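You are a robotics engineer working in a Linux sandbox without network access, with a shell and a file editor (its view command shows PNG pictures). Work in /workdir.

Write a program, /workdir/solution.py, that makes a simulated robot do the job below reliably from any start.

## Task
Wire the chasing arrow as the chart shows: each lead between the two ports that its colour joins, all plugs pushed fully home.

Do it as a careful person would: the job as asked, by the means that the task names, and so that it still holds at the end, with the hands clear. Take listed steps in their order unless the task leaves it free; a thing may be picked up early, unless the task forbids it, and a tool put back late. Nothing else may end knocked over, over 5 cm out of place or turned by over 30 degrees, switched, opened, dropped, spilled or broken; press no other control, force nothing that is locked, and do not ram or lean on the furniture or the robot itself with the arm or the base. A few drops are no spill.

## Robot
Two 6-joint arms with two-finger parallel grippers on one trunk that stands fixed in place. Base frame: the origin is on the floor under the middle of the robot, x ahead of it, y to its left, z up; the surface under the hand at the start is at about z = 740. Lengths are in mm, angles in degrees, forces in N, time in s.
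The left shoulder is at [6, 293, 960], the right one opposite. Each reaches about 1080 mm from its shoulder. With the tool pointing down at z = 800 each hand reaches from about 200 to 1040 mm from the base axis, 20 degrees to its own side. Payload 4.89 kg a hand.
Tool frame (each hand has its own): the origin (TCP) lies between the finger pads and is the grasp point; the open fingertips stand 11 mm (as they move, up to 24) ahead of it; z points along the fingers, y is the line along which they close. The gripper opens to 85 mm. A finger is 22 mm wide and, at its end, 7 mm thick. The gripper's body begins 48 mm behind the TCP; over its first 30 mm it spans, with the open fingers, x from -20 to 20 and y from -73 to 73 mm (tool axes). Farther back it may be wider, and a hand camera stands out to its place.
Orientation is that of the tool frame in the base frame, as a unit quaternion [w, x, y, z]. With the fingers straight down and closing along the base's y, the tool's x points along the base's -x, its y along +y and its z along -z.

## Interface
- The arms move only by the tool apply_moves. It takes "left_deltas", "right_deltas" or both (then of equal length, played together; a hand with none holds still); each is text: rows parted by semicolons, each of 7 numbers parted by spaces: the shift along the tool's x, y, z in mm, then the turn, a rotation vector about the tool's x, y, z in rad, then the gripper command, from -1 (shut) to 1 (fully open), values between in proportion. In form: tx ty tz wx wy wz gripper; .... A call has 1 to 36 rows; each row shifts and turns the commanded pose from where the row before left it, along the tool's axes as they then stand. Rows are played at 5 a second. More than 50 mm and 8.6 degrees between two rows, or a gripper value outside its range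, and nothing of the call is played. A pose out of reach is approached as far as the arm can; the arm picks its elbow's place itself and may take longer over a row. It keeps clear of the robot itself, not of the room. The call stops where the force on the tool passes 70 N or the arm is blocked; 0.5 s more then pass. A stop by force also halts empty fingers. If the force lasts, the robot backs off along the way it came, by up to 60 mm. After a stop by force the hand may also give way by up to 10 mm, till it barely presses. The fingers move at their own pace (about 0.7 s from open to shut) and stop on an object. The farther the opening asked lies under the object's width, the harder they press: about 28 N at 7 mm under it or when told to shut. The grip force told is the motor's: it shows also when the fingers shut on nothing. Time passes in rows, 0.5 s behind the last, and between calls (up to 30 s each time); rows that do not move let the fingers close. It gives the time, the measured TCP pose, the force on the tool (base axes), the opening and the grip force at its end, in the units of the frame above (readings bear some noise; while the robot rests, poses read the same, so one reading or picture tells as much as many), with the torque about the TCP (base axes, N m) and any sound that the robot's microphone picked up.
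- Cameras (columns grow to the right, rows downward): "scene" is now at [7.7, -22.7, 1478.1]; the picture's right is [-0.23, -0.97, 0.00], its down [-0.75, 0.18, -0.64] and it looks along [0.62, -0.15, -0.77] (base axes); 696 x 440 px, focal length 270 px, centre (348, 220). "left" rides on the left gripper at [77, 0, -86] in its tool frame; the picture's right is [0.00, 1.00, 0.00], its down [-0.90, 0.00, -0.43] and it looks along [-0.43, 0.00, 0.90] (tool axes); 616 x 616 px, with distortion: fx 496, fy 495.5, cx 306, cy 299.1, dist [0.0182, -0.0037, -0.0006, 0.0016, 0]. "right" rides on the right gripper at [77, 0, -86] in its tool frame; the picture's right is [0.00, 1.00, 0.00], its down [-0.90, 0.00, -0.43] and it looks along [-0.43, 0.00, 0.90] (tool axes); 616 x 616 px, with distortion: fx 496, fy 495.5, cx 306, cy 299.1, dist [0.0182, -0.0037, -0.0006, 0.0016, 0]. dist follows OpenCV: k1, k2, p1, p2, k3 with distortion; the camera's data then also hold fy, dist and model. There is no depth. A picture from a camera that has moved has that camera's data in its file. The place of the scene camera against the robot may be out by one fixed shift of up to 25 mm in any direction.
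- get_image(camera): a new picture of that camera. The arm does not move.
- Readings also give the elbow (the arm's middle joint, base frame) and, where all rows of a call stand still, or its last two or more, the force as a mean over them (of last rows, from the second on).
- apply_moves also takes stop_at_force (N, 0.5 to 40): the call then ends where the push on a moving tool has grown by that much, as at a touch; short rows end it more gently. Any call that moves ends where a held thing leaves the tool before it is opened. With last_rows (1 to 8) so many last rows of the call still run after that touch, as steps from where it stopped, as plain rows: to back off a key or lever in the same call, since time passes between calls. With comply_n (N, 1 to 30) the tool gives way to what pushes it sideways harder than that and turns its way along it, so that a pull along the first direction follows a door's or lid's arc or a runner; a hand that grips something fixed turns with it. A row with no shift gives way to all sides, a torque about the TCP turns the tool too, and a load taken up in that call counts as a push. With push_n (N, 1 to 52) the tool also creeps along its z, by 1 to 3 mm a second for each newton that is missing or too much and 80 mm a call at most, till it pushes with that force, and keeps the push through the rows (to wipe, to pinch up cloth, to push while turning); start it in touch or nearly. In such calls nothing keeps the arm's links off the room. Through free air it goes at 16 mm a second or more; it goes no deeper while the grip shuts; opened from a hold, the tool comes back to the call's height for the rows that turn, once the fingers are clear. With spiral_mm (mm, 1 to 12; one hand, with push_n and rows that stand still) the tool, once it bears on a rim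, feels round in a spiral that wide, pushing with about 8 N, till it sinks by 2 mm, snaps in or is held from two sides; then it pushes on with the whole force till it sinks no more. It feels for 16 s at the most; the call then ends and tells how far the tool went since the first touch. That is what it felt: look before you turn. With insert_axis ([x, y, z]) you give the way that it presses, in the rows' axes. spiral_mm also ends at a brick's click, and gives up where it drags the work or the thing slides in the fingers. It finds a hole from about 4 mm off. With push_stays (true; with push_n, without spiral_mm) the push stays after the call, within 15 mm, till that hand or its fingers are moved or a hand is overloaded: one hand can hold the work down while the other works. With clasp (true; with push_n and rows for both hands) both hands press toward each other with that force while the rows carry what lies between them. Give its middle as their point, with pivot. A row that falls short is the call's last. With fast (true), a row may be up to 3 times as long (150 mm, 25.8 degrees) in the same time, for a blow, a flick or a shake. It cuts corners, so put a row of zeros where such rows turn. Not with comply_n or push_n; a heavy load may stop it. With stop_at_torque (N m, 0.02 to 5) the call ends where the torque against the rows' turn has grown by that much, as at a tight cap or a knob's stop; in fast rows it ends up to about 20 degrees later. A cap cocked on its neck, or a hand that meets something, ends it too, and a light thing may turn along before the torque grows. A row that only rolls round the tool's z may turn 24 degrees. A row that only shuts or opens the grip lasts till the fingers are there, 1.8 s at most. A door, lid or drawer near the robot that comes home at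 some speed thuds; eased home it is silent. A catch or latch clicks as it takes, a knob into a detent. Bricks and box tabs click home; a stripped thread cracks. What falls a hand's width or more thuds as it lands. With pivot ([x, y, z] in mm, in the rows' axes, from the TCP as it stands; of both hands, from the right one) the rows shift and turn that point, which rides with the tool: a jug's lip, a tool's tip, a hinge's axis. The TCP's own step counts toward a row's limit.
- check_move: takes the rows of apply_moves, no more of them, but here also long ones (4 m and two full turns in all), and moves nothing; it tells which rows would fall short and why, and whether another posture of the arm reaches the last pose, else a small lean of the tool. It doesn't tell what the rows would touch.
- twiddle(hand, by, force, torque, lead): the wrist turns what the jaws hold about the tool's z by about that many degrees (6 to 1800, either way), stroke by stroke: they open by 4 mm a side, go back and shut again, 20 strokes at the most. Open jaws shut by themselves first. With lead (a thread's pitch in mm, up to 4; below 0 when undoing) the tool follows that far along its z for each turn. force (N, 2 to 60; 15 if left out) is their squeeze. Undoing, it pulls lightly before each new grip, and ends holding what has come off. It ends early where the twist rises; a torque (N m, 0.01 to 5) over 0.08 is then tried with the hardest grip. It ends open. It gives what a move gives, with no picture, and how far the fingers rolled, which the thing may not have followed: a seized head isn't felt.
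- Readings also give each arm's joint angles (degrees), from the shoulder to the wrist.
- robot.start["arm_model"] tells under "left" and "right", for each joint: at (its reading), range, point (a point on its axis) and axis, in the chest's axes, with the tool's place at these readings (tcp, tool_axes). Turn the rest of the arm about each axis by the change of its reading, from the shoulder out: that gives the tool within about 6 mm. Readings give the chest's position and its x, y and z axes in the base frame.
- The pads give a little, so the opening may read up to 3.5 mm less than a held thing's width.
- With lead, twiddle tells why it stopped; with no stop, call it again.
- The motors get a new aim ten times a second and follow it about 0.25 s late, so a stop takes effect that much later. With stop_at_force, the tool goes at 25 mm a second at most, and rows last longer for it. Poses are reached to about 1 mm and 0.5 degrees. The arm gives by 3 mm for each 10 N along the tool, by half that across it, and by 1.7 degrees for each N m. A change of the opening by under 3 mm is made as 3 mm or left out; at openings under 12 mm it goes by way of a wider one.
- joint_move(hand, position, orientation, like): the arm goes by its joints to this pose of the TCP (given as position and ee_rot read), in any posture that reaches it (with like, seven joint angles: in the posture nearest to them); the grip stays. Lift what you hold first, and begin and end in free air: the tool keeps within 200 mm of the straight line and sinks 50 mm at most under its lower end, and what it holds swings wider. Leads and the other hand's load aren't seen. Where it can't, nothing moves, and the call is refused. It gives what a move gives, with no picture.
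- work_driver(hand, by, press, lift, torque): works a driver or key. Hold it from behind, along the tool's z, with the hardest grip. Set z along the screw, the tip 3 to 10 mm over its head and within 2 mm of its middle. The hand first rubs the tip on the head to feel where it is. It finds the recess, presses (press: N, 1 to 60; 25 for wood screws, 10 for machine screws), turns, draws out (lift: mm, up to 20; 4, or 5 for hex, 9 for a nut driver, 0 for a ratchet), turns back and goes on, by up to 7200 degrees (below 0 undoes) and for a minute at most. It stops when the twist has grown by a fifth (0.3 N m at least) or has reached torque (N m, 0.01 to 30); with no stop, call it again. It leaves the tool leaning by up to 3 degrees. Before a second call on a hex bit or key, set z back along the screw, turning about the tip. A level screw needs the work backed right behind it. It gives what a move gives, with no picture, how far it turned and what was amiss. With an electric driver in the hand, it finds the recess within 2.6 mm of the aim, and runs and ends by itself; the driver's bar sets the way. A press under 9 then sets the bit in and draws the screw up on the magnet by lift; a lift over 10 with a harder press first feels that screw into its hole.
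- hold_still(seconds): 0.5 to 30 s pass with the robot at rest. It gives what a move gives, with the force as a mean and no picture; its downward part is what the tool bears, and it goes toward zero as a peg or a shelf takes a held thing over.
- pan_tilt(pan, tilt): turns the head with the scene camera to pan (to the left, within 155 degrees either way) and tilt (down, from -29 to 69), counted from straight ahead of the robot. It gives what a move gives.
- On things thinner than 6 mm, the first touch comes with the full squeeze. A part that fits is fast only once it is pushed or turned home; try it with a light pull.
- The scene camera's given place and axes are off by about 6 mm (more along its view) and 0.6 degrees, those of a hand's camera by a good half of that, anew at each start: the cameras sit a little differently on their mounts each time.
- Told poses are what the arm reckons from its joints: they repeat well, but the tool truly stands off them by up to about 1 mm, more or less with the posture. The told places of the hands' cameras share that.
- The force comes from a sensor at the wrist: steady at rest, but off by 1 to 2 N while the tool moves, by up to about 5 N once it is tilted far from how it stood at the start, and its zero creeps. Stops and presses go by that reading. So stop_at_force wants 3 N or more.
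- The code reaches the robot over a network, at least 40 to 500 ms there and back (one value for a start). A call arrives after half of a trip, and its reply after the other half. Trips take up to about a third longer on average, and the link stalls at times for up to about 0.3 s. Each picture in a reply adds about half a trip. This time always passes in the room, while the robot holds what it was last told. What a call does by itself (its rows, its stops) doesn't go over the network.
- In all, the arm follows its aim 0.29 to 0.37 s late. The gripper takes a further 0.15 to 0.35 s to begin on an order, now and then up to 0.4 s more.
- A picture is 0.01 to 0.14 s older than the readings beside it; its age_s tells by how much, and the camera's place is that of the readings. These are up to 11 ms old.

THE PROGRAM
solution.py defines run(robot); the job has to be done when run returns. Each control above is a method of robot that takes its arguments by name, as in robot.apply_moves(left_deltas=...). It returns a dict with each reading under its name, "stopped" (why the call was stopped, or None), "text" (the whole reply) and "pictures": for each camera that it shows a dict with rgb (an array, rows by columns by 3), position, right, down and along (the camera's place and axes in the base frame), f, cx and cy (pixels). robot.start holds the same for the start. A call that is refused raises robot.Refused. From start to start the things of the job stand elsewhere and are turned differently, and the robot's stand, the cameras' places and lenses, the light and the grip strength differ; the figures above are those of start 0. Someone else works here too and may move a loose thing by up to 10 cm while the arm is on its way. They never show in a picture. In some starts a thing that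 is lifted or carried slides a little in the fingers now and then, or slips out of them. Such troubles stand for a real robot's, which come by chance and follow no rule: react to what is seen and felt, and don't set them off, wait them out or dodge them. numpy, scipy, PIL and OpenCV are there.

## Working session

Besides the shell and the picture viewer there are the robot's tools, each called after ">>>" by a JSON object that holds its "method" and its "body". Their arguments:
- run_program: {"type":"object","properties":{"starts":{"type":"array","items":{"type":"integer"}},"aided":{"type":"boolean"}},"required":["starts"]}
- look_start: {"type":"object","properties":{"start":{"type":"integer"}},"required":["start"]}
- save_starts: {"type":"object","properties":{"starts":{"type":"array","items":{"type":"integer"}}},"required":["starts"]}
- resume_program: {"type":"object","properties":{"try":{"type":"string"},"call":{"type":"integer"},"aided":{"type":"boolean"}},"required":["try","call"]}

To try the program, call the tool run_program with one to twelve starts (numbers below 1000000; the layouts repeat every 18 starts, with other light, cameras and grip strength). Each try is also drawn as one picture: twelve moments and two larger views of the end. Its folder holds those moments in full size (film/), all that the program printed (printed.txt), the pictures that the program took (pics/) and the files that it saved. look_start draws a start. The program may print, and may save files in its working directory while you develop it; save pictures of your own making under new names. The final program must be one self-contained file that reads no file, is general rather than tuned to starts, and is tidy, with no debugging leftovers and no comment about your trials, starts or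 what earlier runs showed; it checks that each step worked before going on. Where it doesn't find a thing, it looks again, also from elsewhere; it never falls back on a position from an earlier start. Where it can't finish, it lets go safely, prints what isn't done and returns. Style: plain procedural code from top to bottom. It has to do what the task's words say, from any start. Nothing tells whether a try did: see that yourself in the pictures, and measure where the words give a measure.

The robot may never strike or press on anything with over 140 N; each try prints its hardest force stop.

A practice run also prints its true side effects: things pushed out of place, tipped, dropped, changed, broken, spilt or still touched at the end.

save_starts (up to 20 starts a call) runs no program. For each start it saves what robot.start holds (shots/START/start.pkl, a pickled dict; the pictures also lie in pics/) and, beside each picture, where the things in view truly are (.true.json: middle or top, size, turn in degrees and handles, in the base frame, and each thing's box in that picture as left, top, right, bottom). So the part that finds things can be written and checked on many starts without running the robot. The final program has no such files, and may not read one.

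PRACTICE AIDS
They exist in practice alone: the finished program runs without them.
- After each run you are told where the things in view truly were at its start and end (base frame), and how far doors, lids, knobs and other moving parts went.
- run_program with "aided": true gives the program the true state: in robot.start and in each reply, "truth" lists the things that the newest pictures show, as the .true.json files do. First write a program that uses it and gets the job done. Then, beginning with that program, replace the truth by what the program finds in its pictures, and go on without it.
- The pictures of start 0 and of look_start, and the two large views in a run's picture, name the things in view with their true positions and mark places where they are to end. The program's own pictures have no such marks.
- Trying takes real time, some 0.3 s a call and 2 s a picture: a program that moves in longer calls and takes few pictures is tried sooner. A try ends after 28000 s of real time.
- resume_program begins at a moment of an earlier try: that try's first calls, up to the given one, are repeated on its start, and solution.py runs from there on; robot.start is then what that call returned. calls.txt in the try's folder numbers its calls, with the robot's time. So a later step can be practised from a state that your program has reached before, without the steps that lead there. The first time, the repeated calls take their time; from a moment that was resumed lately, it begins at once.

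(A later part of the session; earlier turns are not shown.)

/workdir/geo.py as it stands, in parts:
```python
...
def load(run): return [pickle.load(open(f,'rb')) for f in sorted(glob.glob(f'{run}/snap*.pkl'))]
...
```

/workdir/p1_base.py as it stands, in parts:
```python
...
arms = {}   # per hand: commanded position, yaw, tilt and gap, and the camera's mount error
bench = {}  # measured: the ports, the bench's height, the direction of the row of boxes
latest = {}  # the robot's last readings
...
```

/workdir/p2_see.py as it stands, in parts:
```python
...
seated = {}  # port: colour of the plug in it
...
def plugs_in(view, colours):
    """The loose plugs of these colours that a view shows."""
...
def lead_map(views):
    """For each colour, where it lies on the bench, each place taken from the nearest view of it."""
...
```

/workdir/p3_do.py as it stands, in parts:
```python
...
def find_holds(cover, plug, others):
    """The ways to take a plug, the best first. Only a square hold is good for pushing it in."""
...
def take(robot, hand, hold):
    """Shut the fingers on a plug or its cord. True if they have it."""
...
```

```bash
cd /workdir && cat p3_do.py
```

```text
# ---------------------------------------------------------------- choosing a hold

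GRIP_BACK = 4.0    # the plug is held this far behind its middle, so that the fingers stay off the box
PLUG_GAP = 22.0
CORD_GAP = 16.0
MAX_YAW = 135.0


def hand_outline(gap):
    """Points on the outside of the hand and its camera, in the tool frame."""
    heights = (0, 4, 51, 72, 88, 102, 110, 250)  # above the fingertips
    depths = (11, 11, 14, 20, 20, 22, 46, 48)
    widths = (gap / 2 + 7.5, gap / 2 + 14, min(gap / 2 + 32, 73), max(57, gap / 2 + 31), 70, 70, 50, 48)
    round_ = np.linspace(0, 2 * np.pi, 48, endpoint=False)
    square = np.c_[np.cos(round_), np.sin(round_)] / np.maximum(np.abs(np.cos(round_)), np.abs(np.sin(round_)))[:, None]
    levels = [np.c_[square * [np.interp(h, heights, depths), np.interp(h, heights, widths)], np.full(48, FINGERTIP - h)]
              for h in np.r_[0:104:4.0]]
    levels += [np.c_[48 * np.cos(round_), 48 * np.sin(round_), np.full(48, z)] for z in (-78, -120, -160, -200)]
    levels.append(np.c_[square * 25 + [77, 0], np.full(48, -62)])
    return np.vstack(levels)


def tips_at(point, height):
    """The TCP's place with the fingertips at this height over a point of the bench."""
    return np.array([point[0], point[1], bench["z"] + FINGERTIP + height])


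def hand_fits(at, yaw, gap):
    points = at + hand_outline(gap) @ tool_axes(yaw, 0).T
    height = fixed_height(points, 2.5)
    return ((height == 0) | (points[:, 2] - bench["z"] > height + 2.5)).all()


def in_the_way(cover, colour, points, across, own_width):
    """Which points are taken by a lead, leaving out the colour's own strip in the middle."""
    shares = [on_map(cover[name], points) * ((name != colour) | (np.abs(across) > own_width)) for name in COLOURS]
    return np.max(shares, axis=0) > 0.5


def room_for_fingers(cover, colour, point, yaw, gap, own_width):
    points, _, across = patch_around(point, yaw, 14, 14, gap / 2 + 9, 1.0)
    return in_the_way(cover, colour, points, across, own_width).sum() < 6


def clear_of_plugs(plugs, point, yaw, gap):
    """No other loose plug lies where the fingers go down."""
    for plug in plugs:
        offsets = patch_around(plug["at"], plug["yaw"], 22, 22, HALF_WIDTH, 2.0)[0] - point
        if ((np.abs(offsets @ heading(yaw)) < 13) & (np.abs(offsets @ heading(yaw + 90)) < gap / 2 + 15)).any():
            return False
    return True


def within_turn(yaw, limit):
    """The yaw, or the opposite one if it lies beyond the limit; the fingers close alike in both."""
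    return wrap(yaw) if abs(wrap(yaw)) <= limit else wrap(yaw + 180)


def find_holds(cover, plug, others):
    """The ways to take a plug, the best first. Only a square hold is good for pushing it in."""
    colour, cord, holds = plug["colour"], trace_cord(cover, plug), []
    yaw = within_turn(plug["yaw"], MAX_YAW)
    point = plug["at"] - GRIP_BACK * heading(plug["yaw"])
    if not plug["covered"] and clear_of_plugs(others, point, yaw, PLUG_GAP):
        free = all(room_for_fingers(cover, colour, centre, yaw, PLUG_GAP, 10) for centre in (point, plug["at"]))
        height = 1.2 if free else 5.5  # else the fingertips stay above the cords beside it
        level = all(clear_of_plugs(others, place, direction, -24) for distance, place, direction in cord if distance < 80)
        if hand_fits(tips_at(point, height), yaw, PLUG_GAP):
            holds.append({"point": point, "yaw": yaw, "height": height, "gap": PLUG_GAP, "width": 2 * HALF_WIDTH,
                          "distance": 0, "square": free and level and abs(plug["yaw"]) <= MAX_YAW})
    last = 0
    for distance, point, direction in cord:
        yaw = within_turn(direction, 100)
        if (distance >= max(45, last + 25) and on_map(cover[colour], point[None])[0] > 0.4
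                and room_for_fingers(cover, colour, point, yaw, CORD_GAP, 7)
                and clear_of_plugs(others, point, yaw, CORD_GAP) and hand_fits(tips_at(point, 0), yaw, CORD_GAP)):
            holds.append({"point": point, "yaw": yaw, "height": -1.5, "gap": CORD_GAP, "width": 3.4,
                          "distance": distance, "square": False, "direction": direction})
            last = distance
    return holds


def clear_spot(cover, plug, near, anchor):
    """A place close to near where the plug can lie with room around it and without straining its cord."""
    points = map_points(HALF_WIDTH)[::2, ::2]
    across = (points - plug["at"]) @ heading(plug["yaw"] + 90)
    room = 2 * ndimage.distance_transform_edt(~in_the_way(cover, plug["colour"], points, across, 25))
    ahead, left = from_port("IN", points)
    behind = ndimage.shift(room, 20 * heading(plug["yaw"] - bench["yaw"])[:2], order=0, mode="nearest")
    score = np.minimum(room, 42) + 0.5 * np.minimum(behind, 16) - 0.12 * np.linalg.norm(points - near, axis=2)
    if anchor:
        port, span = anchor
        reach = max(span, np.linalg.norm(plug["at"] - bench["ports"][port]))
        score -= 0.4 * np.maximum(np.linalg.norm(points - bench["ports"][port], axis=2) - reach, 0)
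    score[(ahead > -80) | (ahead < -340) | (left < MAP_LEFT[0] + 130) | (left > MAP_LEFT[-1] - 70)] = -np.inf
    return points[np.unravel_index(score.argmax(), score.shape)]


# ---------------------------------------------------------------- handling

def hand_for(port):
    return "right" if port in BOX_PORTS["arrow"] else "left"


def make_room(robot, hand, point):
    """Move the other hand outward if it is too near to a point that this hand goes to."""
    other, side = ("right", -1) if hand == "left" else ("left", 1)
    missing = 240 - side * (arms[other]["at"][1] - point[1])
    if missing > 0:
        move(robot, other, arms[other]["at"] + [0, side * (missing + 30), 0])


def look_over(robot, hand, point, yaw):
    """Take a picture with the open hand over a point, or as near to it as the boxes allow."""
    at = tips_at(point, 85)
    while not hand_fits(at - 5 * UP, yaw, OPEN):
        at = at - 10 * heading(bench["yaw"])
    make_room(robot, hand, at)
    move(robot, hand, at, yaw, 0, OPEN, rest=1)
    adopt_measured(hand)
    return snap(robot, hand)


def survey(robot, wanted):
    """Overlook the bench; where plugs are missing, look from other places too."""
    colours = [colour for colour in COLOURS if wanted[colour]]
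    for hand in HANDS:
        lookout(robot, hand)
    views = [snap(robot, hand) for hand in HANDS]
    sightings = [plug for view in views for plug in plugs_in(view, colours)]
    for port, ahead, left, height in (("1", -90, 0, 260), ("B", -90, 0, 260), ("D", -70, -110, 260), ("OUT", -70, 0, 260),
                                      ("IN", -270, 0, 380), ("C", -270, 0, 380)):
        if len(best_plugs(sightings, wanted)) == sum(wanted.values()):
            break
        move(robot, hand_for(port), beside(port, ahead, left, height), bench["yaw"], -5, rest=1)
        views.append(snap(robot, hand_for(port)))
        sightings += plugs_in(views[-1], colours)
    for hand in HANDS:
        lookout(robot, hand)
    return views, best_plugs(sightings, wanted)


def holding(hand, width):
    return abs(latest[hand + "_finger_gap"] - width) < 1.5


def tip_height(hand):
    return measured(hand)[0][2] - FINGERTIP - bench["z"]


def lower(robot, hand, height):
    """Go down till the fingertips are at this height or touch something, and stay just off it."""
    arm = arms[hand]
    free = move(robot, hand, tips_at(arm["at"], height), step=5, stop_at_force=4)
    if not free or height < 0:
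        move(robot, hand, arm["at"] + (measured(hand)[0][2] - arm["at"][2] + 0.5) * UP)


def let_go(robot, hand, gap):
    """Open the fingers a little and go straight up."""
    move(robot, hand, gap=gap, rest=1)
    move(robot, hand, tips_at(arms[hand]["at"], max(85, tip_height(hand))), step=20, rest=1)


def take(robot, hand, hold):
    """Shut the fingers on a plug or its cord. True if they have it."""
    move(robot, hand, gap=hold["gap"])
    make_room(robot, hand, hold["point"])
    move(robot, hand, tips_at(hold["point"], 80), hold["yaw"], 0)
    lower(robot, hand, hold["height"])
    if tip_height(hand) < max(hold["height"], 0) + 2.8:
        move(robot, hand, gap=SHUT, rest=2)
        if holding(hand, hold["width"]):
            return True
    let_go(robot, hand, hold["gap"])
    return False


def carry(robot, hand, point, yaw, height):
    """Lift, draw back from the boxes and go over to a point. False if the cord caught or the hold was lost."""
    make_room(robot, hand, point)
    start = tips_at(arms[hand]["at"], height)
    back = start - max(from_port("IN", start)[0] + 55, 0) * heading(bench["yaw"])
    legs = [start, back] if np.linalg.norm(back - start) > 1 else [start]
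    return (all(move(robot, hand, at, stop_at_force=5) for at in legs)
            and move(robot, hand, tips_at(point, height), yaw, stop_at_force=5))


def set_down(robot, hand, height, gap):
    if latest[hand + "_finger_gap"] > 1.5:
        lower(robot, hand, height)
    let_go(robot, hand, gap)


def draw_clear(robot, hand, cover, plug, hold, anchor):
    """Bring a plug that cannot be taken squarely to a free place, turned so that it can."""
    arm = arms[hand]
    turn = -np.sign(plug["yaw"]) * 70 * (abs(plug["yaw"]) > MAX_YAW)
    near = plug["at"]
    if hold["distance"] and plug["covered"]:
        out = -40 * heading(hold["direction"])
        if hand_fits(arm["at"] + out, arm["yaw"], CORD_GAP):
            move(robot, hand, tips_at(arm["at"] + out, 8), stop_at_force=5)
            near = near + out
    spot = clear_spot(cover, plug, near, anchor)
    if hold["distance"] > 70:
        shift = (spot - plug["at"]) * (0.5 + hold["distance"] / 100)
        target = hold["point"] + shift * min(1, 130 / max(np.linalg.norm(shift), 1))
    else:
        target = spot + Rotation.from_euler("z", turn, degrees=True).apply(hold["point"] - plug["at"])
    target = target - max(from_port("IN", target)[0] + 65, 0) * heading(bench["yaw"])
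    carry(robot, hand, target, arm["yaw"] + turn, 40)
    set_down(robot, hand, max(hold["height"], 0) + 1, hold["gap"])


def held_offsets(robot, hand, colour, drop):
    """How far ahead of their places the held plug's front and back seem to lie."""
    view = snap(robot, hand)
    yaw = arms[hand]["yaw"]
    centre = view["tool"][0] + GRIP_BACK * heading(yaw) - drop * UP
    return shift_along(view, colour, centre, yaw, 6, 30, 4), shift_along(view, colour, centre, yaw, -30, -4, 5)


def press(robot, hand, seat):
    """Push straight on, a little harder each time, till the plug snaps home with the TCP at about seat."""
    arm, forward = arms[hand], heading(bench["yaw"])
    latest["heard"], unloaded = None, latest[hand + "_force"] @ forward
    for beyond, limit in ((-5, 13), (3.5, 26), (5.5, 26), (7.5, 26), (9.5, 26)):
        advance = (seat - arm["at"]) @ forward + beyond
        if advance > 0:
            free = move(robot, hand, arm["at"] + advance * forward, step=1, rest=1, stop_at_force=limit)
            if not free or latest["heard"] or unloaded - latest[hand + "_force"] @ forward > 27:
                break
    home = "snap" in str(latest["heard"]) or (measured(hand)[0] - seat) @ forward > -0.5
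    move(robot, hand, measured(hand)[0])
    return home and holding(hand, 2 * HALF_WIDTH)


def insert(robot, hand, seat):
    """Push the held plug home; where the pin misses the port, feel round for it. Else draw back."""
    forward = heading(bench["yaw"])
    before = seat - (PIN_LENGTH + 5) * forward
    if press(robot, hand, seat):
        return True
    if move(robot, hand, before, step=3) and holding(hand, 2 * HALF_WIDTH):
        latest.update(robot.apply_moves(**{hand + "_deltas": as_text([[0.0] * 6 + [-1.0]] * 3)}, push_n=10, spiral_mm=6,
                                        insert_axis=(arms[hand]["axes"].T @ forward).tolist()))
        adopt_measured(hand)
        if press(robot, hand, seat):
            return True
        move(robot, hand, before, step=3)
    return False


def put_aside(robot, hand, cover, plug, anchor):
    """Lay the held plug down where it can be taken anew."""
    if holding(hand, 2 * HALF_WIDTH):
        plug = dict(plug, at=arms[hand]["at"], yaw=arms[hand]["yaw"])
        carry(robot, hand, clear_spot(cover, plug, plug["at"], anchor), plug["yaw"], 45)
    set_down(robot, hand, 2, PLUG_GAP)


def plug_in(robot, hand, cover, plug, port, anchor):
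    """Carry the held plug to its port and push it home, or else set it down again."""
    arm, forward = arms[hand], heading(bench["yaw"])
    drop = tip_height(hand) + FINGERTIP - HALF_WIDTH  # of the plug's middle below the TCP
    seat = bench["ports"][port] - (HALF_LENGTH + GRIP_BACK) * forward + drop * UP
    before = seat - (PIN_LENGTH + 5) * forward
    if (carry(robot, hand, beside(port, -55, 0, 0), bench["yaw"], 45) and held_offsets(robot, hand, plug["colour"], drop)
            and move(robot, hand, [before[0], before[1], arm["at"][2]], stop_at_force=5)
            and move(robot, hand, before, stop_at_force=5, rest=1) and insert(robot, hand, seat)):
        let_go(robot, hand, PLUG_GAP)
    else:
        put_aside(robot, hand, cover, plug, anchor)


def look_at_port(robot, port, colour):
    hand = hand_for(port)
    at = tips_at(beside(port, -HALF_LENGTH - GRIP_BACK, 0, 0), 85)
    make_room(robot, hand, at)
    move(robot, hand, at, bench["yaw"], 0, PLUG_GAP, rest=1)
    adopt_measured(hand)
    return gap_at_port(snap(robot, hand), port, colour)


def check_port(robot, cover, port, colour):
    """Note whether the port holds its plug fully; one that stands off the box is pushed again or taken out."""
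    hand = hand_for(port)
    seated.pop(port, None)
    for _ in range(3):
        gap = look_at_port(robot, port, colour)
        if gap is None:
            return
        if gap < 2:
            seated[port] = colour
            return
        hold = {"point": beside(port, -gap - HALF_LENGTH - GRIP_BACK, 0, 0), "yaw": bench["yaw"], "gap": PLUG_GAP,
                "height": PORT_HEIGHT - HALF_WIDTH + 1, "width": 2 * HALF_WIDTH}
        if take(robot, hand, hold):
            if insert(robot, hand, arms[hand]["at"] + gap * heading(bench["yaw"])):
                let_go(robot, hand, PLUG_GAP)
            else:
                put_aside(robot, hand, cover, {"colour": colour}, None)


def port_for(plug, plugs, ports):
    """The free port of the lead's two that this plug is to go to."""
    free = [port for port in ports if port not in seated]
    mates = [other for other in plugs if other is not plug and other["colour"] == plug["colour"]]
    if len(free) == 2 and mates:
        return free[0] if plug["at"][1] > mates[0]["at"][1] else free[1]
    return min(free, key=lambda port: np.linalg.norm(bench["ports"][port] - plug["at"]))


def wire(robot, chart):
    setbacks = dict.fromkeys(PORTS, 0)
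    for _ in range(60):
        if len(seated) == len(PORTS):
            return
        wanted = {colour: sum(port not in seated for port in ports) for colour, ports in chart.items()}
        views, plugs = survey(robot, wanted)
        if not plugs:
            raise Unfinished("no loose plug is to be seen")
        for plug in plugs:
            plug["port"] = port_for(plug, plugs, chart[plug["colour"]])
        plug = max(plugs, key=lambda plug: from_port("IN", plug["at"])[0] - 60 * setbacks[plug["port"]]
                   - 1000 * (plug["colour"] == "black"))
        port, colour, hand = plug["port"], plug["colour"], hand_for(plug["port"])
        others = [other for other in plugs if other is not plug]
        views.append(look_over(robot, hand, plug["at"] - GRIP_BACK * heading(plug["yaw"]), within_turn(plug["yaw"], MAX_YAW)))
        seen = [other for other in plugs_in(views[-1], [colour]) if np.linalg.norm(other["at"] - plug["at"]) < 20]
        if not seen:
            setbacks[port] += 1
            continue
        plug = max(seen, key=lambda plug: plug["match"])
        cover = lead_map(views)
        holds = find_holds(cover, plug, others)
        if not holds or not take(robot, hand, hold := holds[setbacks[port] // 2 % len(holds)]):
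            setbacks[port] += 1
            continue
        setbacks[port] = 0
        span = np.linalg.norm(np.subtract(*(bench["ports"][name] for name in chart[colour])))
        anchor = next(((name, span) for name in chart[colour] if name in seated), None)
        if not hold["square"]:
            draw_clear(robot, hand, cover, plug, hold, anchor)
            continue
        plug_in(robot, hand, cover, plug, port, anchor)
        check_port(robot, cover, port, colour)
        if len(seated) == len(PORTS):
            for port, colour in sorted(seated.items(), key=lambda item: PORTS.index(item[0])):
                check_port(robot, cover, port, colour)


def run(robot):
    begin(robot)
    find_ports(robot)
    calibrate(robot, "right", PORTS[6:])
    lookout(robot, "right")
    calibrate(robot, "left", PORTS[:6])
    set_row()
    wire(robot, read_chart(robot))
    for hand in HANDS:
        lookout(robot, hand)
```

```bash
cd /workdir && cat dev2.py rep.py show.py; ls; ls runs
```

```text
# ================= development logging
import pickle, copy
_n=[0]; _truth=[None]
def _r(x):
    if isinstance(x,np.ndarray): return np.round(x,1).tolist()
    if isinstance(x,(float,np.floating)): return round(float(x),2)
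    if isinstance(x,dict): return {k:_r(v) for k,v in x.items()} if 'rgb' not in x and 'red' not in x else '.'
    if isinstance(x,(list,tuple)): return [_r(v) for v in x]
    return x
_log=open('log.txt','w')
def _p(*a): print('%.0f'%latest.get('clock',0),*a,file=_log,flush=True)
class _Robot:
    def __init__(s,r): s.r=r; s.start=r.start; s.Refused=r.Refused; s.n=0
    def get_image(s,**k):
        s.n+=1; x=s.r.get_image(**k); _truth[0]=x.get('truth'); return x
    def apply_moves(s,**k):
        s.n+=1; x=s.r.apply_moves(**k); h='left' if 'left_deltas' in k else 'right'
        if x['stopped'] or x.get('heard'):
            _p('   #%d'%s.n,h,'STOP:',str(x["stopped"]).split("): ")[-1][:60],'| heard',x.get('heard'),x[h+'_position'],'F',x[h+'_force'],'gap',x[h+'_finger_gap'],x[h+'_gripper_force'],[v for kk,v in x.items() if 'since' in kk])
        return x
    def __getattr__(s,n):
        s.n+=1; return getattr(s.r,n)
_R=[None]
_snap=snap
def snap(robot,hand):
    v=_snap(robot,hand)
    if 'chart' in bench or _n[0]:
        pickle.dump({'view':{k:x for k,x in v.items() if k not in('grey','picture')},'bench':bench,'arms':arms,'seated':seated,'truth':_truth[0],'hand':hand,'call':_R[0].n},open('v_%03d.pkl'%_n[0],'wb')); _n[0]+=1
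    return v
def _wrap(name,fmt):
    f=globals()[name]
    def g(*a,**k):
        r=f(*a,**k); _p('#%d v%d'%(_R[0].n,_n[0]-1),name,fmt(a,r)); return r
    globals()[name]=g
def _held(a,r):
    s=str(_r(r))
    if _truth[0]:
        tcp,ax=measured(a[1]); ts=[t for t in _truth[0] if t['name']==a[2]+' plug']
        if ts:
            t=min(ts,key=lambda t:np.linalg.norm(t['centre']-tcp)); d=ax.T@(t['centre']-tcp)
            s+=' true ahead %.1f side %.1f drop %.1f (exp %.1f) tilt %s dyaw %.0f'%(-d[0],d[1],d[2],a[3],t['tilt'],wrap(t['yaw']+90-arms[a[1]]['yaw']))
    return s
def _seat(a,r):
    s='%s %s'%(a[1:],_r(r))
    if _truth[0]:
        ts=[t for t in _truth[0] if t['name']==a[2]+' plug']
        if ts:
            t=min(ts,key=lambda t:np.linalg.norm(t['centre']-bench['ports'][a[1]])); s+=' true %s %s %s port %s'%(t['centre'],t['yaw'],t['tilt'],_r(bench['ports'][a[1]]))
    return s
def _chart(a,r):
    bench['chart']=r; return str(r)
_wrap('read_chart',_chart)
_wrap('survey',lambda a,r:'%d views, %d/%d plugs, worst %.2f'%(len(r[0]),len(r[1]),sum(a[1].values()),min([p['match'] for p in r[1]] or [0])))
_wrap('find_holds',lambda a,r:'%s u,v %s yaw %.0f m %.2f cov %d -> %s'%(a[1]['colour'],_r(from_port('IN',a[1]['at'])),a[1]['yaw'],a[1]['match'],a[1]['covered'],[('SQ' if h['square'] else h['distance']) for h in r]))
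_wrap('take',lambda a,r:'%s s=%s %s tip %.1f gap %s F %s'%(a[1],a[2]['distance'],r,tip_height(a[1]),latest[a[1]+'_finger_gap'],latest[a[1]+'_gripper_force']))
_wrap('held_offsets',_held)
_wrap('look_at_port',_seat)
_wrap('press',lambda a,r:'%s %s depth %.1f'%(r,latest['heard'],(measured(a[1])[0]-a[2])[0]))
_wrap('clear_spot',lambda a,r:str(_r(from_port('IN',r))))
_run=run
def run(robot):
    _R[0]=_Robot(robot)
    try: _run(_R[0])
    finally: print('end',latest['clock'],'calls',_R[0].n,len(seated))
"""short report of what was unusual in runs"""
import sys,glob,re,ast
for run in sorted(glob.glob('runs/'+sys.argv[1]),key=lambda r:int(r.split('start')[1])):
    L=open(run+'/log.txt').read().split('\n'); out=[]; gaps=[]; n=dict(sq=0,B=0,C=0)
    for i,l in enumerate(L):
        keep=False
        if ' survey ' in l:
            m=re.search(r'(\d+) views, (\d+)/(\d+) plugs, worst ([\d.]+)',l); keep=m[1]!='2' or m[2]!=m[3] or float(m[4])<0.85
        elif 'find_holds' in l:
            k='sq' if "['SQ'" in l else 'B' if '-> [0' in l else 'C'; n[k]+=1
            keep=(k!='sq' and len(sys.argv)>2) or '-> []' in l; l=re.sub(r'(-> \[[^,]*,[^,]*),.*',r'\1..',l)
        elif 'STOP' in l:
            if 'STOP: None' in l: keep='snap' not in l
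            else: keep=not ('changed by' in l and (' take ' in ' '.join(L[i+1:i+2]) or float(re.search(r', ([\d.]+)\] F',l)[1])<780))
        elif ' take ' in l: keep='False' in l
        elif 'held_offsets' in l:
            m=re.search(r'ahead ([-\d.]+) side ([-\d.]+) drop ([-\d.]+) \(exp ([-\d.]+)\) tilt (\d+)',l)
            if m: keep=abs(float(m[1])-4)>3 or abs(float(m[3])-float(m[4]))>2 or abs(int(m[5])-90)>3
            else: keep=max(map(abs,ast.literal_eval(re.search(r'\[.*?\]',l)[0])))>2.6
        elif ' press ' in l: keep='True snap' not in l
        elif 'look_at_port' in l:
            g=re.search(r'\) (\S+)',l)[1]; keep=g=='None' or float(g)>1.4
            if not keep: gaps.append(float(g))
        elif 'clear_spot' in l or 'read_chart' in l or not l: pass
        else: keep=True
        if keep: out.append('  '+l[:175])
    print(run[5:],open(run+'/printed.txt').read().strip()[-200:],n,'gaps',min(gaps or [9]),max(gaps or [9])); 
    if out: print('\n'.join(out[:45]))
import sys,pickle,glob
exec(open('p1_base.py').read()+open('p2_see.py').read()+open('p3_do.py').read())
def loadv(run,i):
    d=pickle.load(open(glob.glob(f'runs/{run}/v_{i:03d}.pkl')[0],'rb')); bench.update(d['bench']); arms.update(d['arms']); seated.clear(); seated.update(d['seated']); return d
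def maskim(vw):
    sh=colour_shares(vw); im=np.zeros((616,616,3))
    for c,k in zip(COLOURS,[(255,255,255),(0,0,255),(0,255,255),(0,255,0),(255,0,0)]): im+=(sh[c]*(0.4+0.6*bench_pixels(vw)))[...,None]*k
    return im.clip(0,255).astype(np.uint8)
if __name__=='__main__':
    tiles=[]
    for a in sys.argv[1:]:
        if 'start' in a: run=a; continue
        d=loadv(run,int(a.rstrip('m'))); vw=d['view']
        im=maskim(vw) if a.endswith('m') else (255*(vw['rgb'][:,:,::-1]/255.)**0.75).astype(np.uint8)
        im=np.ascontiguousarray(cv2.resize(im[::-1,::-1],(440,440),interpolation=cv2.INTER_AREA)); cv2.putText(im,run.split('_')[1][5:]+':'+a,(5,20),0,.6,(255,0,255),2); tiles.append(im)
    n=min(4,len(tiles))
    while len(tiles)%n: tiles.append(tiles[0]*0)
    cv2.imwrite('v/a.png',np.vstack([np.hstack(tiles[i:i+n]) for i in range(0,len(tiles),n)]))
dev1.py
dev2.py
geo.py
lib0.py
p1_base.py
p2_see.py
p3_do.py
pics
rep.py
runs
shots
show.py
solution.py
start0
t_ba.py
t_blk.py
t_col.py
t_find.py
t_seat.py
t_top.py
v
x1.py
002_start1
003_start0
004_start0
005_start0
006_start0
007_start0
010_start0
010_start1
010_start2
010_start5
011_start10
011_start3
011_start4
011_start6
011_start7
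011_start8
011_start9
012_start0
013_start0
014_start0
014_start3
015_start0
015_start3
016_start0
017_start1
017_start11
017_start13
017_start5
017_start6
017_start9
```

```bash
cd /workdir && cut -c1-190 runs/017_start13/log.txt | head -90; ls runs/017_start13 | head -20; sed -n 60,76p runs/017_start13/calls.txt | cut -c1-260
```

```text
62 #39 v-1 read_chart {'black': ['OUT', 'IN'], 'red': ['1', 'B'], 'yellow': ['2', 'D'], 'green': ['3', 'A'], 'blue': ['4', 'C']}
66 #42 v1 survey 2 views, 10/10 plugs, worst 0.92
71 #44 v2 find_holds red u,v [-16.69, -591.71] yaw -100 m 0.97 cov 0 -> ['SQ']
82 #48 v2 take right s=0 True tip 1.9 gap 12.2 F 42.9
97 #52 v3 held_offsets [0.25, -0.5] true ahead 3.7 side -0.2 drop 19.8 (exp 19.9) tilt 90 dyaw 0
105    #56 right STOP: None | heard snap [847.0, -314.0, 787.6] F [-0.8, -0.8, -6.5] gap 12.2 42.9 []
109 #57 v3 press True snap depth 0.4
114 #61 v4 look_at_port ('B', 'red') 0.58 true [851.0, -315.0, 768.0] -90.0 90 port [864.1, -314.7, 768.6]
118 #64 v6 survey 2 views, 9/9 plugs, worst 0.91
124 #66 v7 find_holds blue u,v [-28.16, -145.83] yaw 85 m 0.97 cov 0 -> [65, 90, 250, 275, 300, 325, 350, 375]
138 #73 v7 take left s=65 False tip 108.9 gap 15.6 F 0.0
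147 #78 v9 survey 2 views, 9/9 plugs, worst 0.92
150 #80 v10 find_holds green u,v [-58.63, -37.16] yaw 96 m 0.97 cov 0 -> ['SQ', 45, 70, 120, 145, 170, 195, 255, 280, 355, 380]
161 #84 v10 take left s=0 True tip 2.3 gap 12.2 F 42.9
168 #87 v11 held_offsets [-0.5, -1.0] true ahead 3.2 side -0.2 drop 20.0 (exp 20.3) tilt 90 dyaw 1
172    #90 left STOP: the force on the tool changed by as much as was asked; the c | heard None [838.0, -71.9, 788.1] F [-0.2, 0.1, -0.1] gap 12.2 42.5 []
176 #91 v11 press False None depth -9.1
199 #98 v11 press False None depth -9.6
201 #99 v11 clear_spot [-108.0, -28.0]
219 #107 v12 look_at_port ('3', 'green') None true [755.0, 33.0, 746.0] -72.0 90 port [864.8, -71.7, 767.6]
223 #110 v14 survey 2 views, 9/9 plugs, worst 0.90
229 #112 v15 find_holds blue u,v [-72.81, -655.15] yaw -95 m 0.97 cov 0 -> ['SQ', 45, 70, 95, 120, 145, 170, 195, 220, 245]
240 #116 v15 take right s=0 True tip 1.4 gap 12.2 F 43.2
252 #119 v16 held_offsets [-0.5, -0.25] true ahead 3.8 side -1.3 drop 19.6 (exp 19.4) tilt 90 dyaw 0
260    #123 right STOP: the force on the tool changed by as much as was asked; the c | heard snap [847.1, -374.3, 787.0] F [-2.7, 0.5, 0.7] gap 12.2 42.9 []
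264 #124 v16 press True snap depth 0.5
269 #128 v17 look_at_port ('C', 'blue') 0.26 true [851.0, -375.0, 768.0] -90.0 91 port [864.2, -374.8, 768.6]
273 #131 v19 survey 2 views, 8/8 plugs, worst 0.90
278 #133 v20 find_holds blue u,v [-24.45, -132.39] yaw 98 m 0.97 cov 0 -> [80, 155, 180, 205, 230, 255, 390]
293 #140 v20 take left s=80 False tip 105.0 gap 16.3 F 0.1
302 #145 v22 survey 2 views, 8/8 plugs, worst 0.94
305 #147 v23 find_holds green u,v [-109.6, -21.94] yaw 18 m 0.97 cov 0 -> [0, 75, 100, 125, 150, 175, 200, 225, 250, 275, 300, 325, 350]
316 #151 v23 take left s=0 True tip 1.8 gap 12.2 F 42.4
316 #151 v23 clear_spot [-106.0, -14.0]
329 #159 v25 survey 2 views, 8/8 plugs, worst 0.90
334 #161 v26 find_holds green u,v [-105.69, -13.76] yaw 22 m 0.97 cov 0 -> [0, 85, 110, 135, 160, 185, 210, 235, 260, 285, 310, 335]
345 #165 v26 take left s=0 True tip 1.3 gap 12.2 F 43.2
345 #165 v26 clear_spot [-106.0, -10.0]
358 #173 v28 survey 2 views, 8/8 plugs, worst 0.91
364 #175 v29 find_holds green u,v [-105.54, -9.82] yaw 25 m 0.97 cov 0 -> [0, 85, 110, 135, 160, 185, 210, 235, 260, 285, 310, 335]
374 #179 v29 take left s=0 True tip 1.4 gap 12.2 F 42.2
374 #179 v29 clear_spot [-106.0, -8.0]
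387 #187 v31 survey 2 views, 8/8 plugs, worst 0.92
392 #189 v32 find_holds green u,v [-105.43, -7.88] yaw 26 m 0.97 cov 0 -> [0, 80, 105, 130, 155, 180, 205, 230, 255, 280, 305, 330, 355]
403 #193 v32 take left s=0 True tip 1.8 gap 12.2 F 43.0
403 #193 v32 clear_spot [-104.0, -4.0]
416 #201 v34 survey 2 views, 8/8 plugs, worst 0.91
422 #203 v35 find_holds green u,v [-104.7, -3.59] yaw 28 m 0.97 cov 0 -> [0, 85, 110, 135, 160, 185, 210, 235, 260, 285, 310, 335]
432 #207 v35 take left s=0 True tip 1.9 gap 12.2 F 43.1
432 #207 v35 clear_spot [-102.0, -2.0]
445 #215 v37 survey 2 views, 8/8 plugs, worst 0.91
450 #217 v38 find_holds green u,v [-101.58, -0.57] yaw 32 m 0.97 cov 0 -> [0, 85, 110, 135, 160, 185, 210, 235, 260, 285, 310, 335]
461 #221 v38 take left s=0 True tip 0.8 gap 12.2 F 43.0
461 #221 v38 clear_spot [-102.0, 2.0]
475 #229 v40 survey 2 views, 8/8 plugs, worst 0.92
480 #231 v41 find_holds green u,v [-102.46, 3.0] yaw 35 m 0.97 cov 0 -> [0, 90, 115, 140, 165, 190, 215, 240, 265, 290, 315, 340]
491 #235 v41 take left s=0 True tip 1.1 gap 12.2 F 42.6
491 #235 v41 clear_spot [-102.0, 4.0]
504 #243 v43 survey 2 views, 8/8 plugs, worst 0.91
509 #245 v44 find_holds green u,v [-102.54, 4.88] yaw 37 m 0.97 cov 0 -> [0, 90, 115, 140, 165, 190, 215, 240, 265, 290, 315, 340]
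520 #249 v44 take left s=0 True tip 1.4 gap 12.2 F 42.8
520 #249 v44 clear_spot [-102.0, 6.0]
533 #257 v46 survey 2 views, 8/8 plugs, worst 0.91
538 #259 v47 find_holds green u,v [-102.11, 6.61] yaw 38 m 0.97 cov 0 -> [0, 90, 115, 140, 165, 190, 215, 240, 265, 290, 315, 340]
549 #263 v47 take left s=0 True tip 1.6 gap 12.2 F 42.0
549 #263 v47 clear_spot [-102.0, 6.0]
562 #271 v49 survey 2 views, 8/8 plugs, worst 0.92
568 #273 v50 find_holds green u,v [-102.34, 5.68] yaw 38 m 0.97 cov 0 -> [0, 90, 115, 140, 165, 190, 215, 240, 265, 290, 315, 340]
578 #277 v50 take left s=0 True tip 2.1 gap 12.2 F 42.8
578 #277 v50 clear_spot [-102.0, 6.0]
592 #285 v52 survey 2 views, 8/8 plugs, worst 0.90
597 #287 v53 find_holds green u,v [-102.53, 6.86] yaw 39 m 0.97 cov 0 -> [0, 95, 120, 145, 170, 195, 220, 245, 270, 295, 320, 345]
607 #291 v53 take left s=0 True tip 1.4 gap 12.2 F 42.9
607 #291 v53 clear_spot [-102.0, 8.0]
621 #299 v55 survey 2 views, 8/8 plugs, worst 0.91
626 #301 v56 find_holds green u,v [-102.65, 8.32] yaw 40 m 0.97 cov 0 -> [0, 95, 120, 145, 170, 195, 220, 245, 270, 295, 320, 345]
636 #305 v56 take left s=0 True tip 2.1 gap 12.2 F 42.6
636 #305 v56 clear_spot [-128.0, 8.0]
650 #313 v58 survey 2 views, 8/8 plugs, worst 0.91
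656 #315 v59 find_holds green u,v [-128.57, 8.04] yaw 41 m 0.97 cov 0 -> ['SQ', 65, 90, 115, 140, 165, 190, 215, 240, 265, 290, 315, 340]
666 #319 v59 take left s=0 True tip 1.1 gap 12.2 F 42.9
676 #322 v60 held_offsets [-0.25, 0.0] true ahead 4.1 side 0.5 drop 18.8 (exp 19.1) tilt 90 dyaw 0
690    #329 left STOP: None | heard snap [846.8, -71.7, 786.8] F [-6.4, -8.0, -0.2] gap 12.2 42.6 []
693 #330 v60 press True snap depth -3.5
699 #334 v61 look_at_port ('3', 'green') 3.58 true [848.0, -72.0, 767.0] -90.0 91 port [864.8, -71.7, 767.6]
calls.txt
film
film.png
log.txt
pics
printed.txt
solution.py
v_000.pkl
v_001.pkl
v_002.pkl
v_003.pkl
v_004.pkl
v_005.pkl
v_006.pkl
v_007.pkl
v_008.pkl
v_009.pkl
v_010.pkl
v_011.pkl
v_012.pkl
60 114.3 s apply_moves
61 114.7 s get_image
62 117.9 s apply_moves
63 118.2 s get_image
64 118.9 s get_image
65 123.5 s apply_moves
66 123.9 s get_image
67 126.7 s apply_moves
68 128.1 s apply_moves
69 129.2 s apply_moves
70 133.6 s apply_moves
71 134.7 s apply_moves
72 136.1 s apply_moves
73 138.1 s apply_moves
74 141.4 s apply_moves
75 143.0 s apply_moves
76 143.4 s get_image
```

```bash
cd /workdir && python3 show.py 017_start13 5 7 10 11 12 20 60 61; cat dev1.py | head -40; cat x1.py | head -30
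```

```text
import pickle
_n=[0]
def keep(view,tag):
    pickle.dump({'view':{k:v for k,v in view.items() if k!='grey'},'bench':bench,'arms':arms},open('v_%03d_%s.pkl'%(_n[0],tag),'wb')); _n[0]+=1
def run(robot):
    begin(robot)
    find_ports(robot)
    print({k:v.round(1).tolist() for k,v in bench['ports'].items()},latest['clock'])
    calibrate(robot,'right',PORTS[6:]); lookout(robot,'right')
    calibrate(robot,'left',PORTS[:6]); set_row()
    print({k:v.round(1).tolist() for k,v in bench['ports'].items()},bench['z'],bench['yaw'],[arms[h]['mount'].round(2) for h in HANDS],latest['clock'])
    print(read_chart(robot))
    lookout(robot,'left')
    for h in HANDS: keep(snap(robot,h),h)

def run(robot):
    latest.update(robot.start); hand='right'
    arms[hand]={'yaw':0.,'gap':0.}; adopt_measured(hand)
    print(latest['right_position'])
    seat=np.array([746.4,-304.5,787.2])
    for dy,dz in [(0,0),(1.5,0),(-1.5,0),(2.5,0),(0,1.5),(0,-1.5),(0,2.5),(0,-2.5)]:
        o=np.array([0,dy,dz])
        move(robot,hand,seat+o+[-14,0,0],0,0,0,step=3,rest=1); adopt_measured(hand)
        move(robot,hand,seat+o+[-12,0,0],0,0,0,rest=2)
        s='%s %s: '%(dy,dz); 
        for x in np.arange(-10,4.1,1):
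            move(robot,hand,seat+o+[x,0,0],rest=2)
            F=latest['right_force']; s+='%.1f>%.1f:%.0f%s '%(x,latest['right_position'][0]-seat[0],-F[0],'*' if latest.get('heard') else '')
            if F[0]<-22: break
        print(s,(np.array(latest['right_position'])-seat).round(1),F)
        move(robot,hand,seat+o+[-14,0,0],step=2)
```

View /workdir/v/a.png

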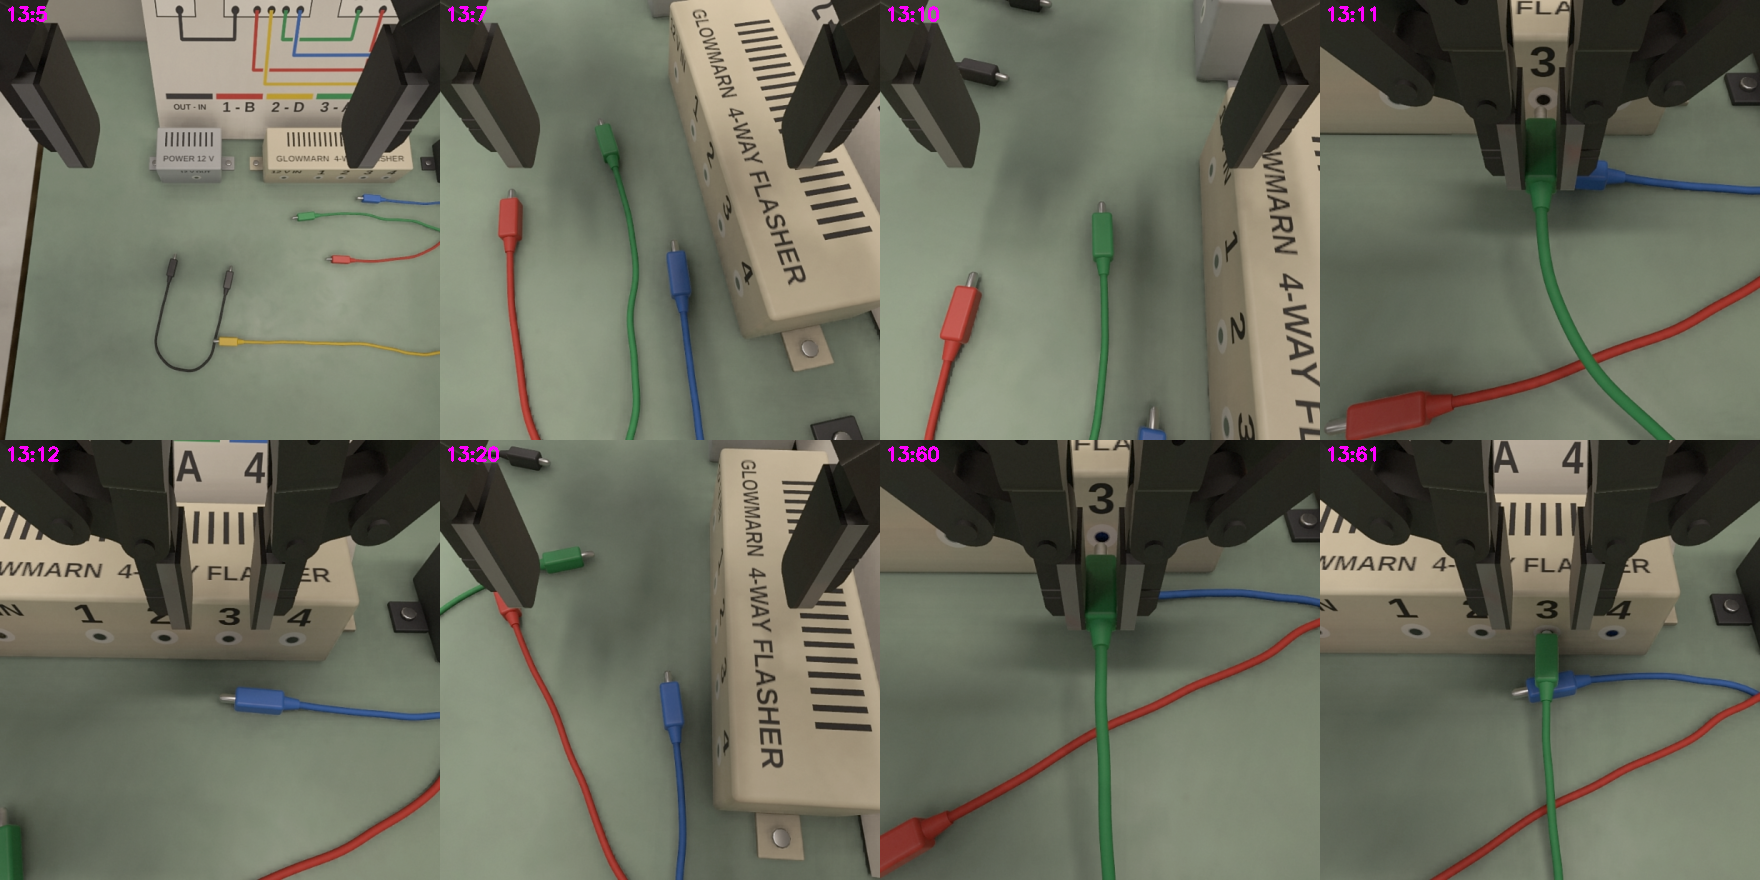

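```bash
cd /workdir && cat > x2.py <<'EOF'

import pickle
def loadstate(run,i):
    d=pickle.load(open(f'/workdir/runs/{run}/v_{i:03d}.pkl','rb')); bench.update(d['bench']); arms.update(d['arms']); seated.update(d['seated']); return d
class _R:
    def __init__(s,r): s.r=r; s.start=r.start; s.Refused=r.Refused
    def apply_moves(s,**k):
        x=s.r.apply_moves(**k); h='left' if 'left_deltas' in k else 'right'
        print(h,'cmd',arms[h]['at'].round(1),round(arms[h]['yaw']),'->',x[h+'_position'],x[h+'_force'],x[h+'_joint angles'],x['stopped'],'|',[l for l in x['text'].split('\n') if ':' not in l[:24]])
        return x
    def __getattr__(s,n): return getattr(s.r,n)
def run(robot):
    robot=_R(robot); latest.update(robot.start)
    vs=[loadstate('017_start13',i)['view'] for i in (5,6,7)]
    plug=max([p for p in plugs_in(vs[-1],['blue'])],key=lambda p:p['match'])
    holds=find_holds(lead_map(vs),plug,[])
    print(holds[0]); print(take(robot,'left',holds[0])); print(latest['text'])
EOF
cat p1_base.py p2_see.py p3_do.py x2.py > solution.py
```

```text
(no output)
```

>>> {"method": "resume_program", "body": {"try": "017_start13", "call": 66}}

```text
start 13: the program ran to its end; ended at 139 s after 7 calls; force stops 0; side effects: none; picture: runs/018_start13/film.png
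truly, at the start (base frame, mm): yellow lead middle [603.0, -111.0, 742.0]; yellow plug middle [613.0, 145.0, 746.0], turned -2.0 degrees; yellow plug middle [593.0, -367.0, 746.0], turned 178.0 degrees; blue lead middle [811.0, -345.0, 742.0]; blue plug middle [836.0, -90.0, 746.0], turned -4.0 degrees; blue plug middle [791.0, -600.0, 746.0], turned 175.0 degrees; red lead middle [808.0, -292.0, 743.0]; red plug middle [742.0, -48.0, 746.0], turned 6.0 degrees; red plug middle [848.0, -537.0, 746.0], turned 170.0 degrees; green lead middle [775.0, -234.0, 743.0]; green plug middle [806.0, 18.0, 746.0], turned 6.0 degrees; green plug middle [720.0, -484.0, 746.0], turned 171.0 degrees; black lead middle [624.0, 207.0, 742.0]; black plug middle [723.0, 232.0, 746.0], turned -102.0 degrees; black plug middle [704.0, 144.0, 746.0], turned -102.0 degrees
truly, at the end (base frame, mm): yellow lead middle [603.0, -111.0, 742.0]; yellow plug middle [593.0, -367.0, 746.0], turned 178.0 degrees; blue lead middle [811.0, -345.0, 742.0]; blue plug middle [836.0, -90.0, 746.0], turned -4.0 degrees; blue plug middle [791.0, -600.0, 746.0], turned 175.0 degrees; red lead middle [790.0, -229.0, 748.0]; red plug middle [736.0, -32.0, 746.0], turned -3.0 degrees; red plug middle [851.0, -315.0, 768.0], turned -90.0 degrees; green lead middle [774.0, -234.0, 743.0]; green plug middle [806.0, 18.0, 746.0], turned 6.0 degrees; green plug middle [720.0, -484.0, 746.0], turned 171.0 degrees; wiring chart middle [1040.0, 48.0, 873.0], turned -90.0 degrees
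250802]), 'yaw': np.float64(84.76332926200541), 'height': -1.5, 'gap': 16.0, 'width': 3.4, 'distance': 65, 'square': False, 'direction': np.float64(84.76332926200541)}
left cmd [827.1 -77.6 868.3] 79 -> [827.4, -77.3, 869.3] [0.2, 0.3, 0.2] [24.4, 78.6, 0.0, 1.6, 80.5, 89.5, 103.3] None | ["left joints allow a turn about the tool's z of: [270.0, -70.0]"]
right cmd [ 714.  -425.3 1200.2] 0 -> [714.3, -425.5, 1200.7] [0.1, -0.3, 0.0] [-11.4, 32.5, 0.0, 36.7, 57.3, 92.4, -11.0] None | ["right joints allow a turn about the tool's z of: [180.0, -160.0]"]
left cmd [ 830.6 -155.3  844.1] 85 -> [826.3, -79.3, 868.5] [-0.4, -0.1, 0.1] [24.5, 78.4, 0.0, 2.1, 80.9, 89.5, 103.4] None | ['left hand out of reach, approached as far as the arm can: row 1 (row 1: joint 3 at its end (1 is at the shoulder); short by 39.0 mm and 3.0 degrees)', "left joints allow a turn about the tool's z of: [270.0, -70.0]"]
left cmd [ 830.6 -155.3  762.6] 85 -> [826.6, -80.3, 787.1] [-0.3, -0.2, 0.3] [24.6, 76.4, 0.0, 18.2, 94.9, 89.5, 103.4] None | ["left joints allow a turn about the tool's z of: [270.0, -70.0]"]
left cmd [ 830.6 -155.3  787.6] 85 -> [826.5, -80.0, 811.3] [0.0, -0.4, -0.6] [24.6, 75.6, 0.0, 16.2, 92.1, 89.5, 103.4] None | ["left joints allow a turn about the tool's z of: [270.0, -70.0]"]
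left cmd [ 830.6 -155.3  787.6] 85 -> [826.5, -80.1, 811.7] [-0.2, -0.3, -0.2] [24.6, 75.7, 0.0, 16.0, 92.1, 89.5, 103.4] None | ["left joints allow a turn about the tool's z of: [270.0, -70.0]"]
left cmd [ 830.6 -155.3  849.1] 85 -> [826.1, -79.0, 873.6] [-0.1, -0.3, -0.3] [24.5, 78.5, 0.0, 1.1, 80.1, 89.5, 103.4] None | ["left joints allow a turn about the tool's z of: [270.0, -70.0]"]
False
clock: 138.4
left_position: [826.1, -79.0, 873.6]
left_ee_rot: [-0.002, -0.635, 0.772, -0.005]
left_force: [-0.1, -0.3, -0.3]
left_wrist_torque: [0.02, -0.03, 0.02]
left_finger_gap: 15.6
left_gripper_force: 0.1
left_joint angles: [24.5, 78.5, 0.0, 1.1, 80.1, 89.5, 103.4]
left_elbow: [436.0, 241.0, 1044.0]
right_position: [714.3, -425.1, 1200.8]
right_ee_rot: [-0.105, 0.001, 0.994, -0.001]
right_force: [0.2, -0.7, -0.2]
right_wrist_torque: [0.11, 0.06, -0.03]
right_finger_gap: 85.1
right_gripper_force: 0.0
right_joint angles: [-11.3, 32.5, 0.0, 36.7, 57.3, 92.5, -11.0]
right_elbow: [285.0, -458.1, 1318.0]
left joints allow a turn about the tool's z of: [270.0, -70.0]
chest position: [-0.2, -0.0, 960.1]
chest axes: [[1.0, 0.0, 0.0001], [0.0, 1.0, 0.0], [-0.0001, 0.0, 1.0]]
head pan, tilt: [-4.0, 43.9]
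```

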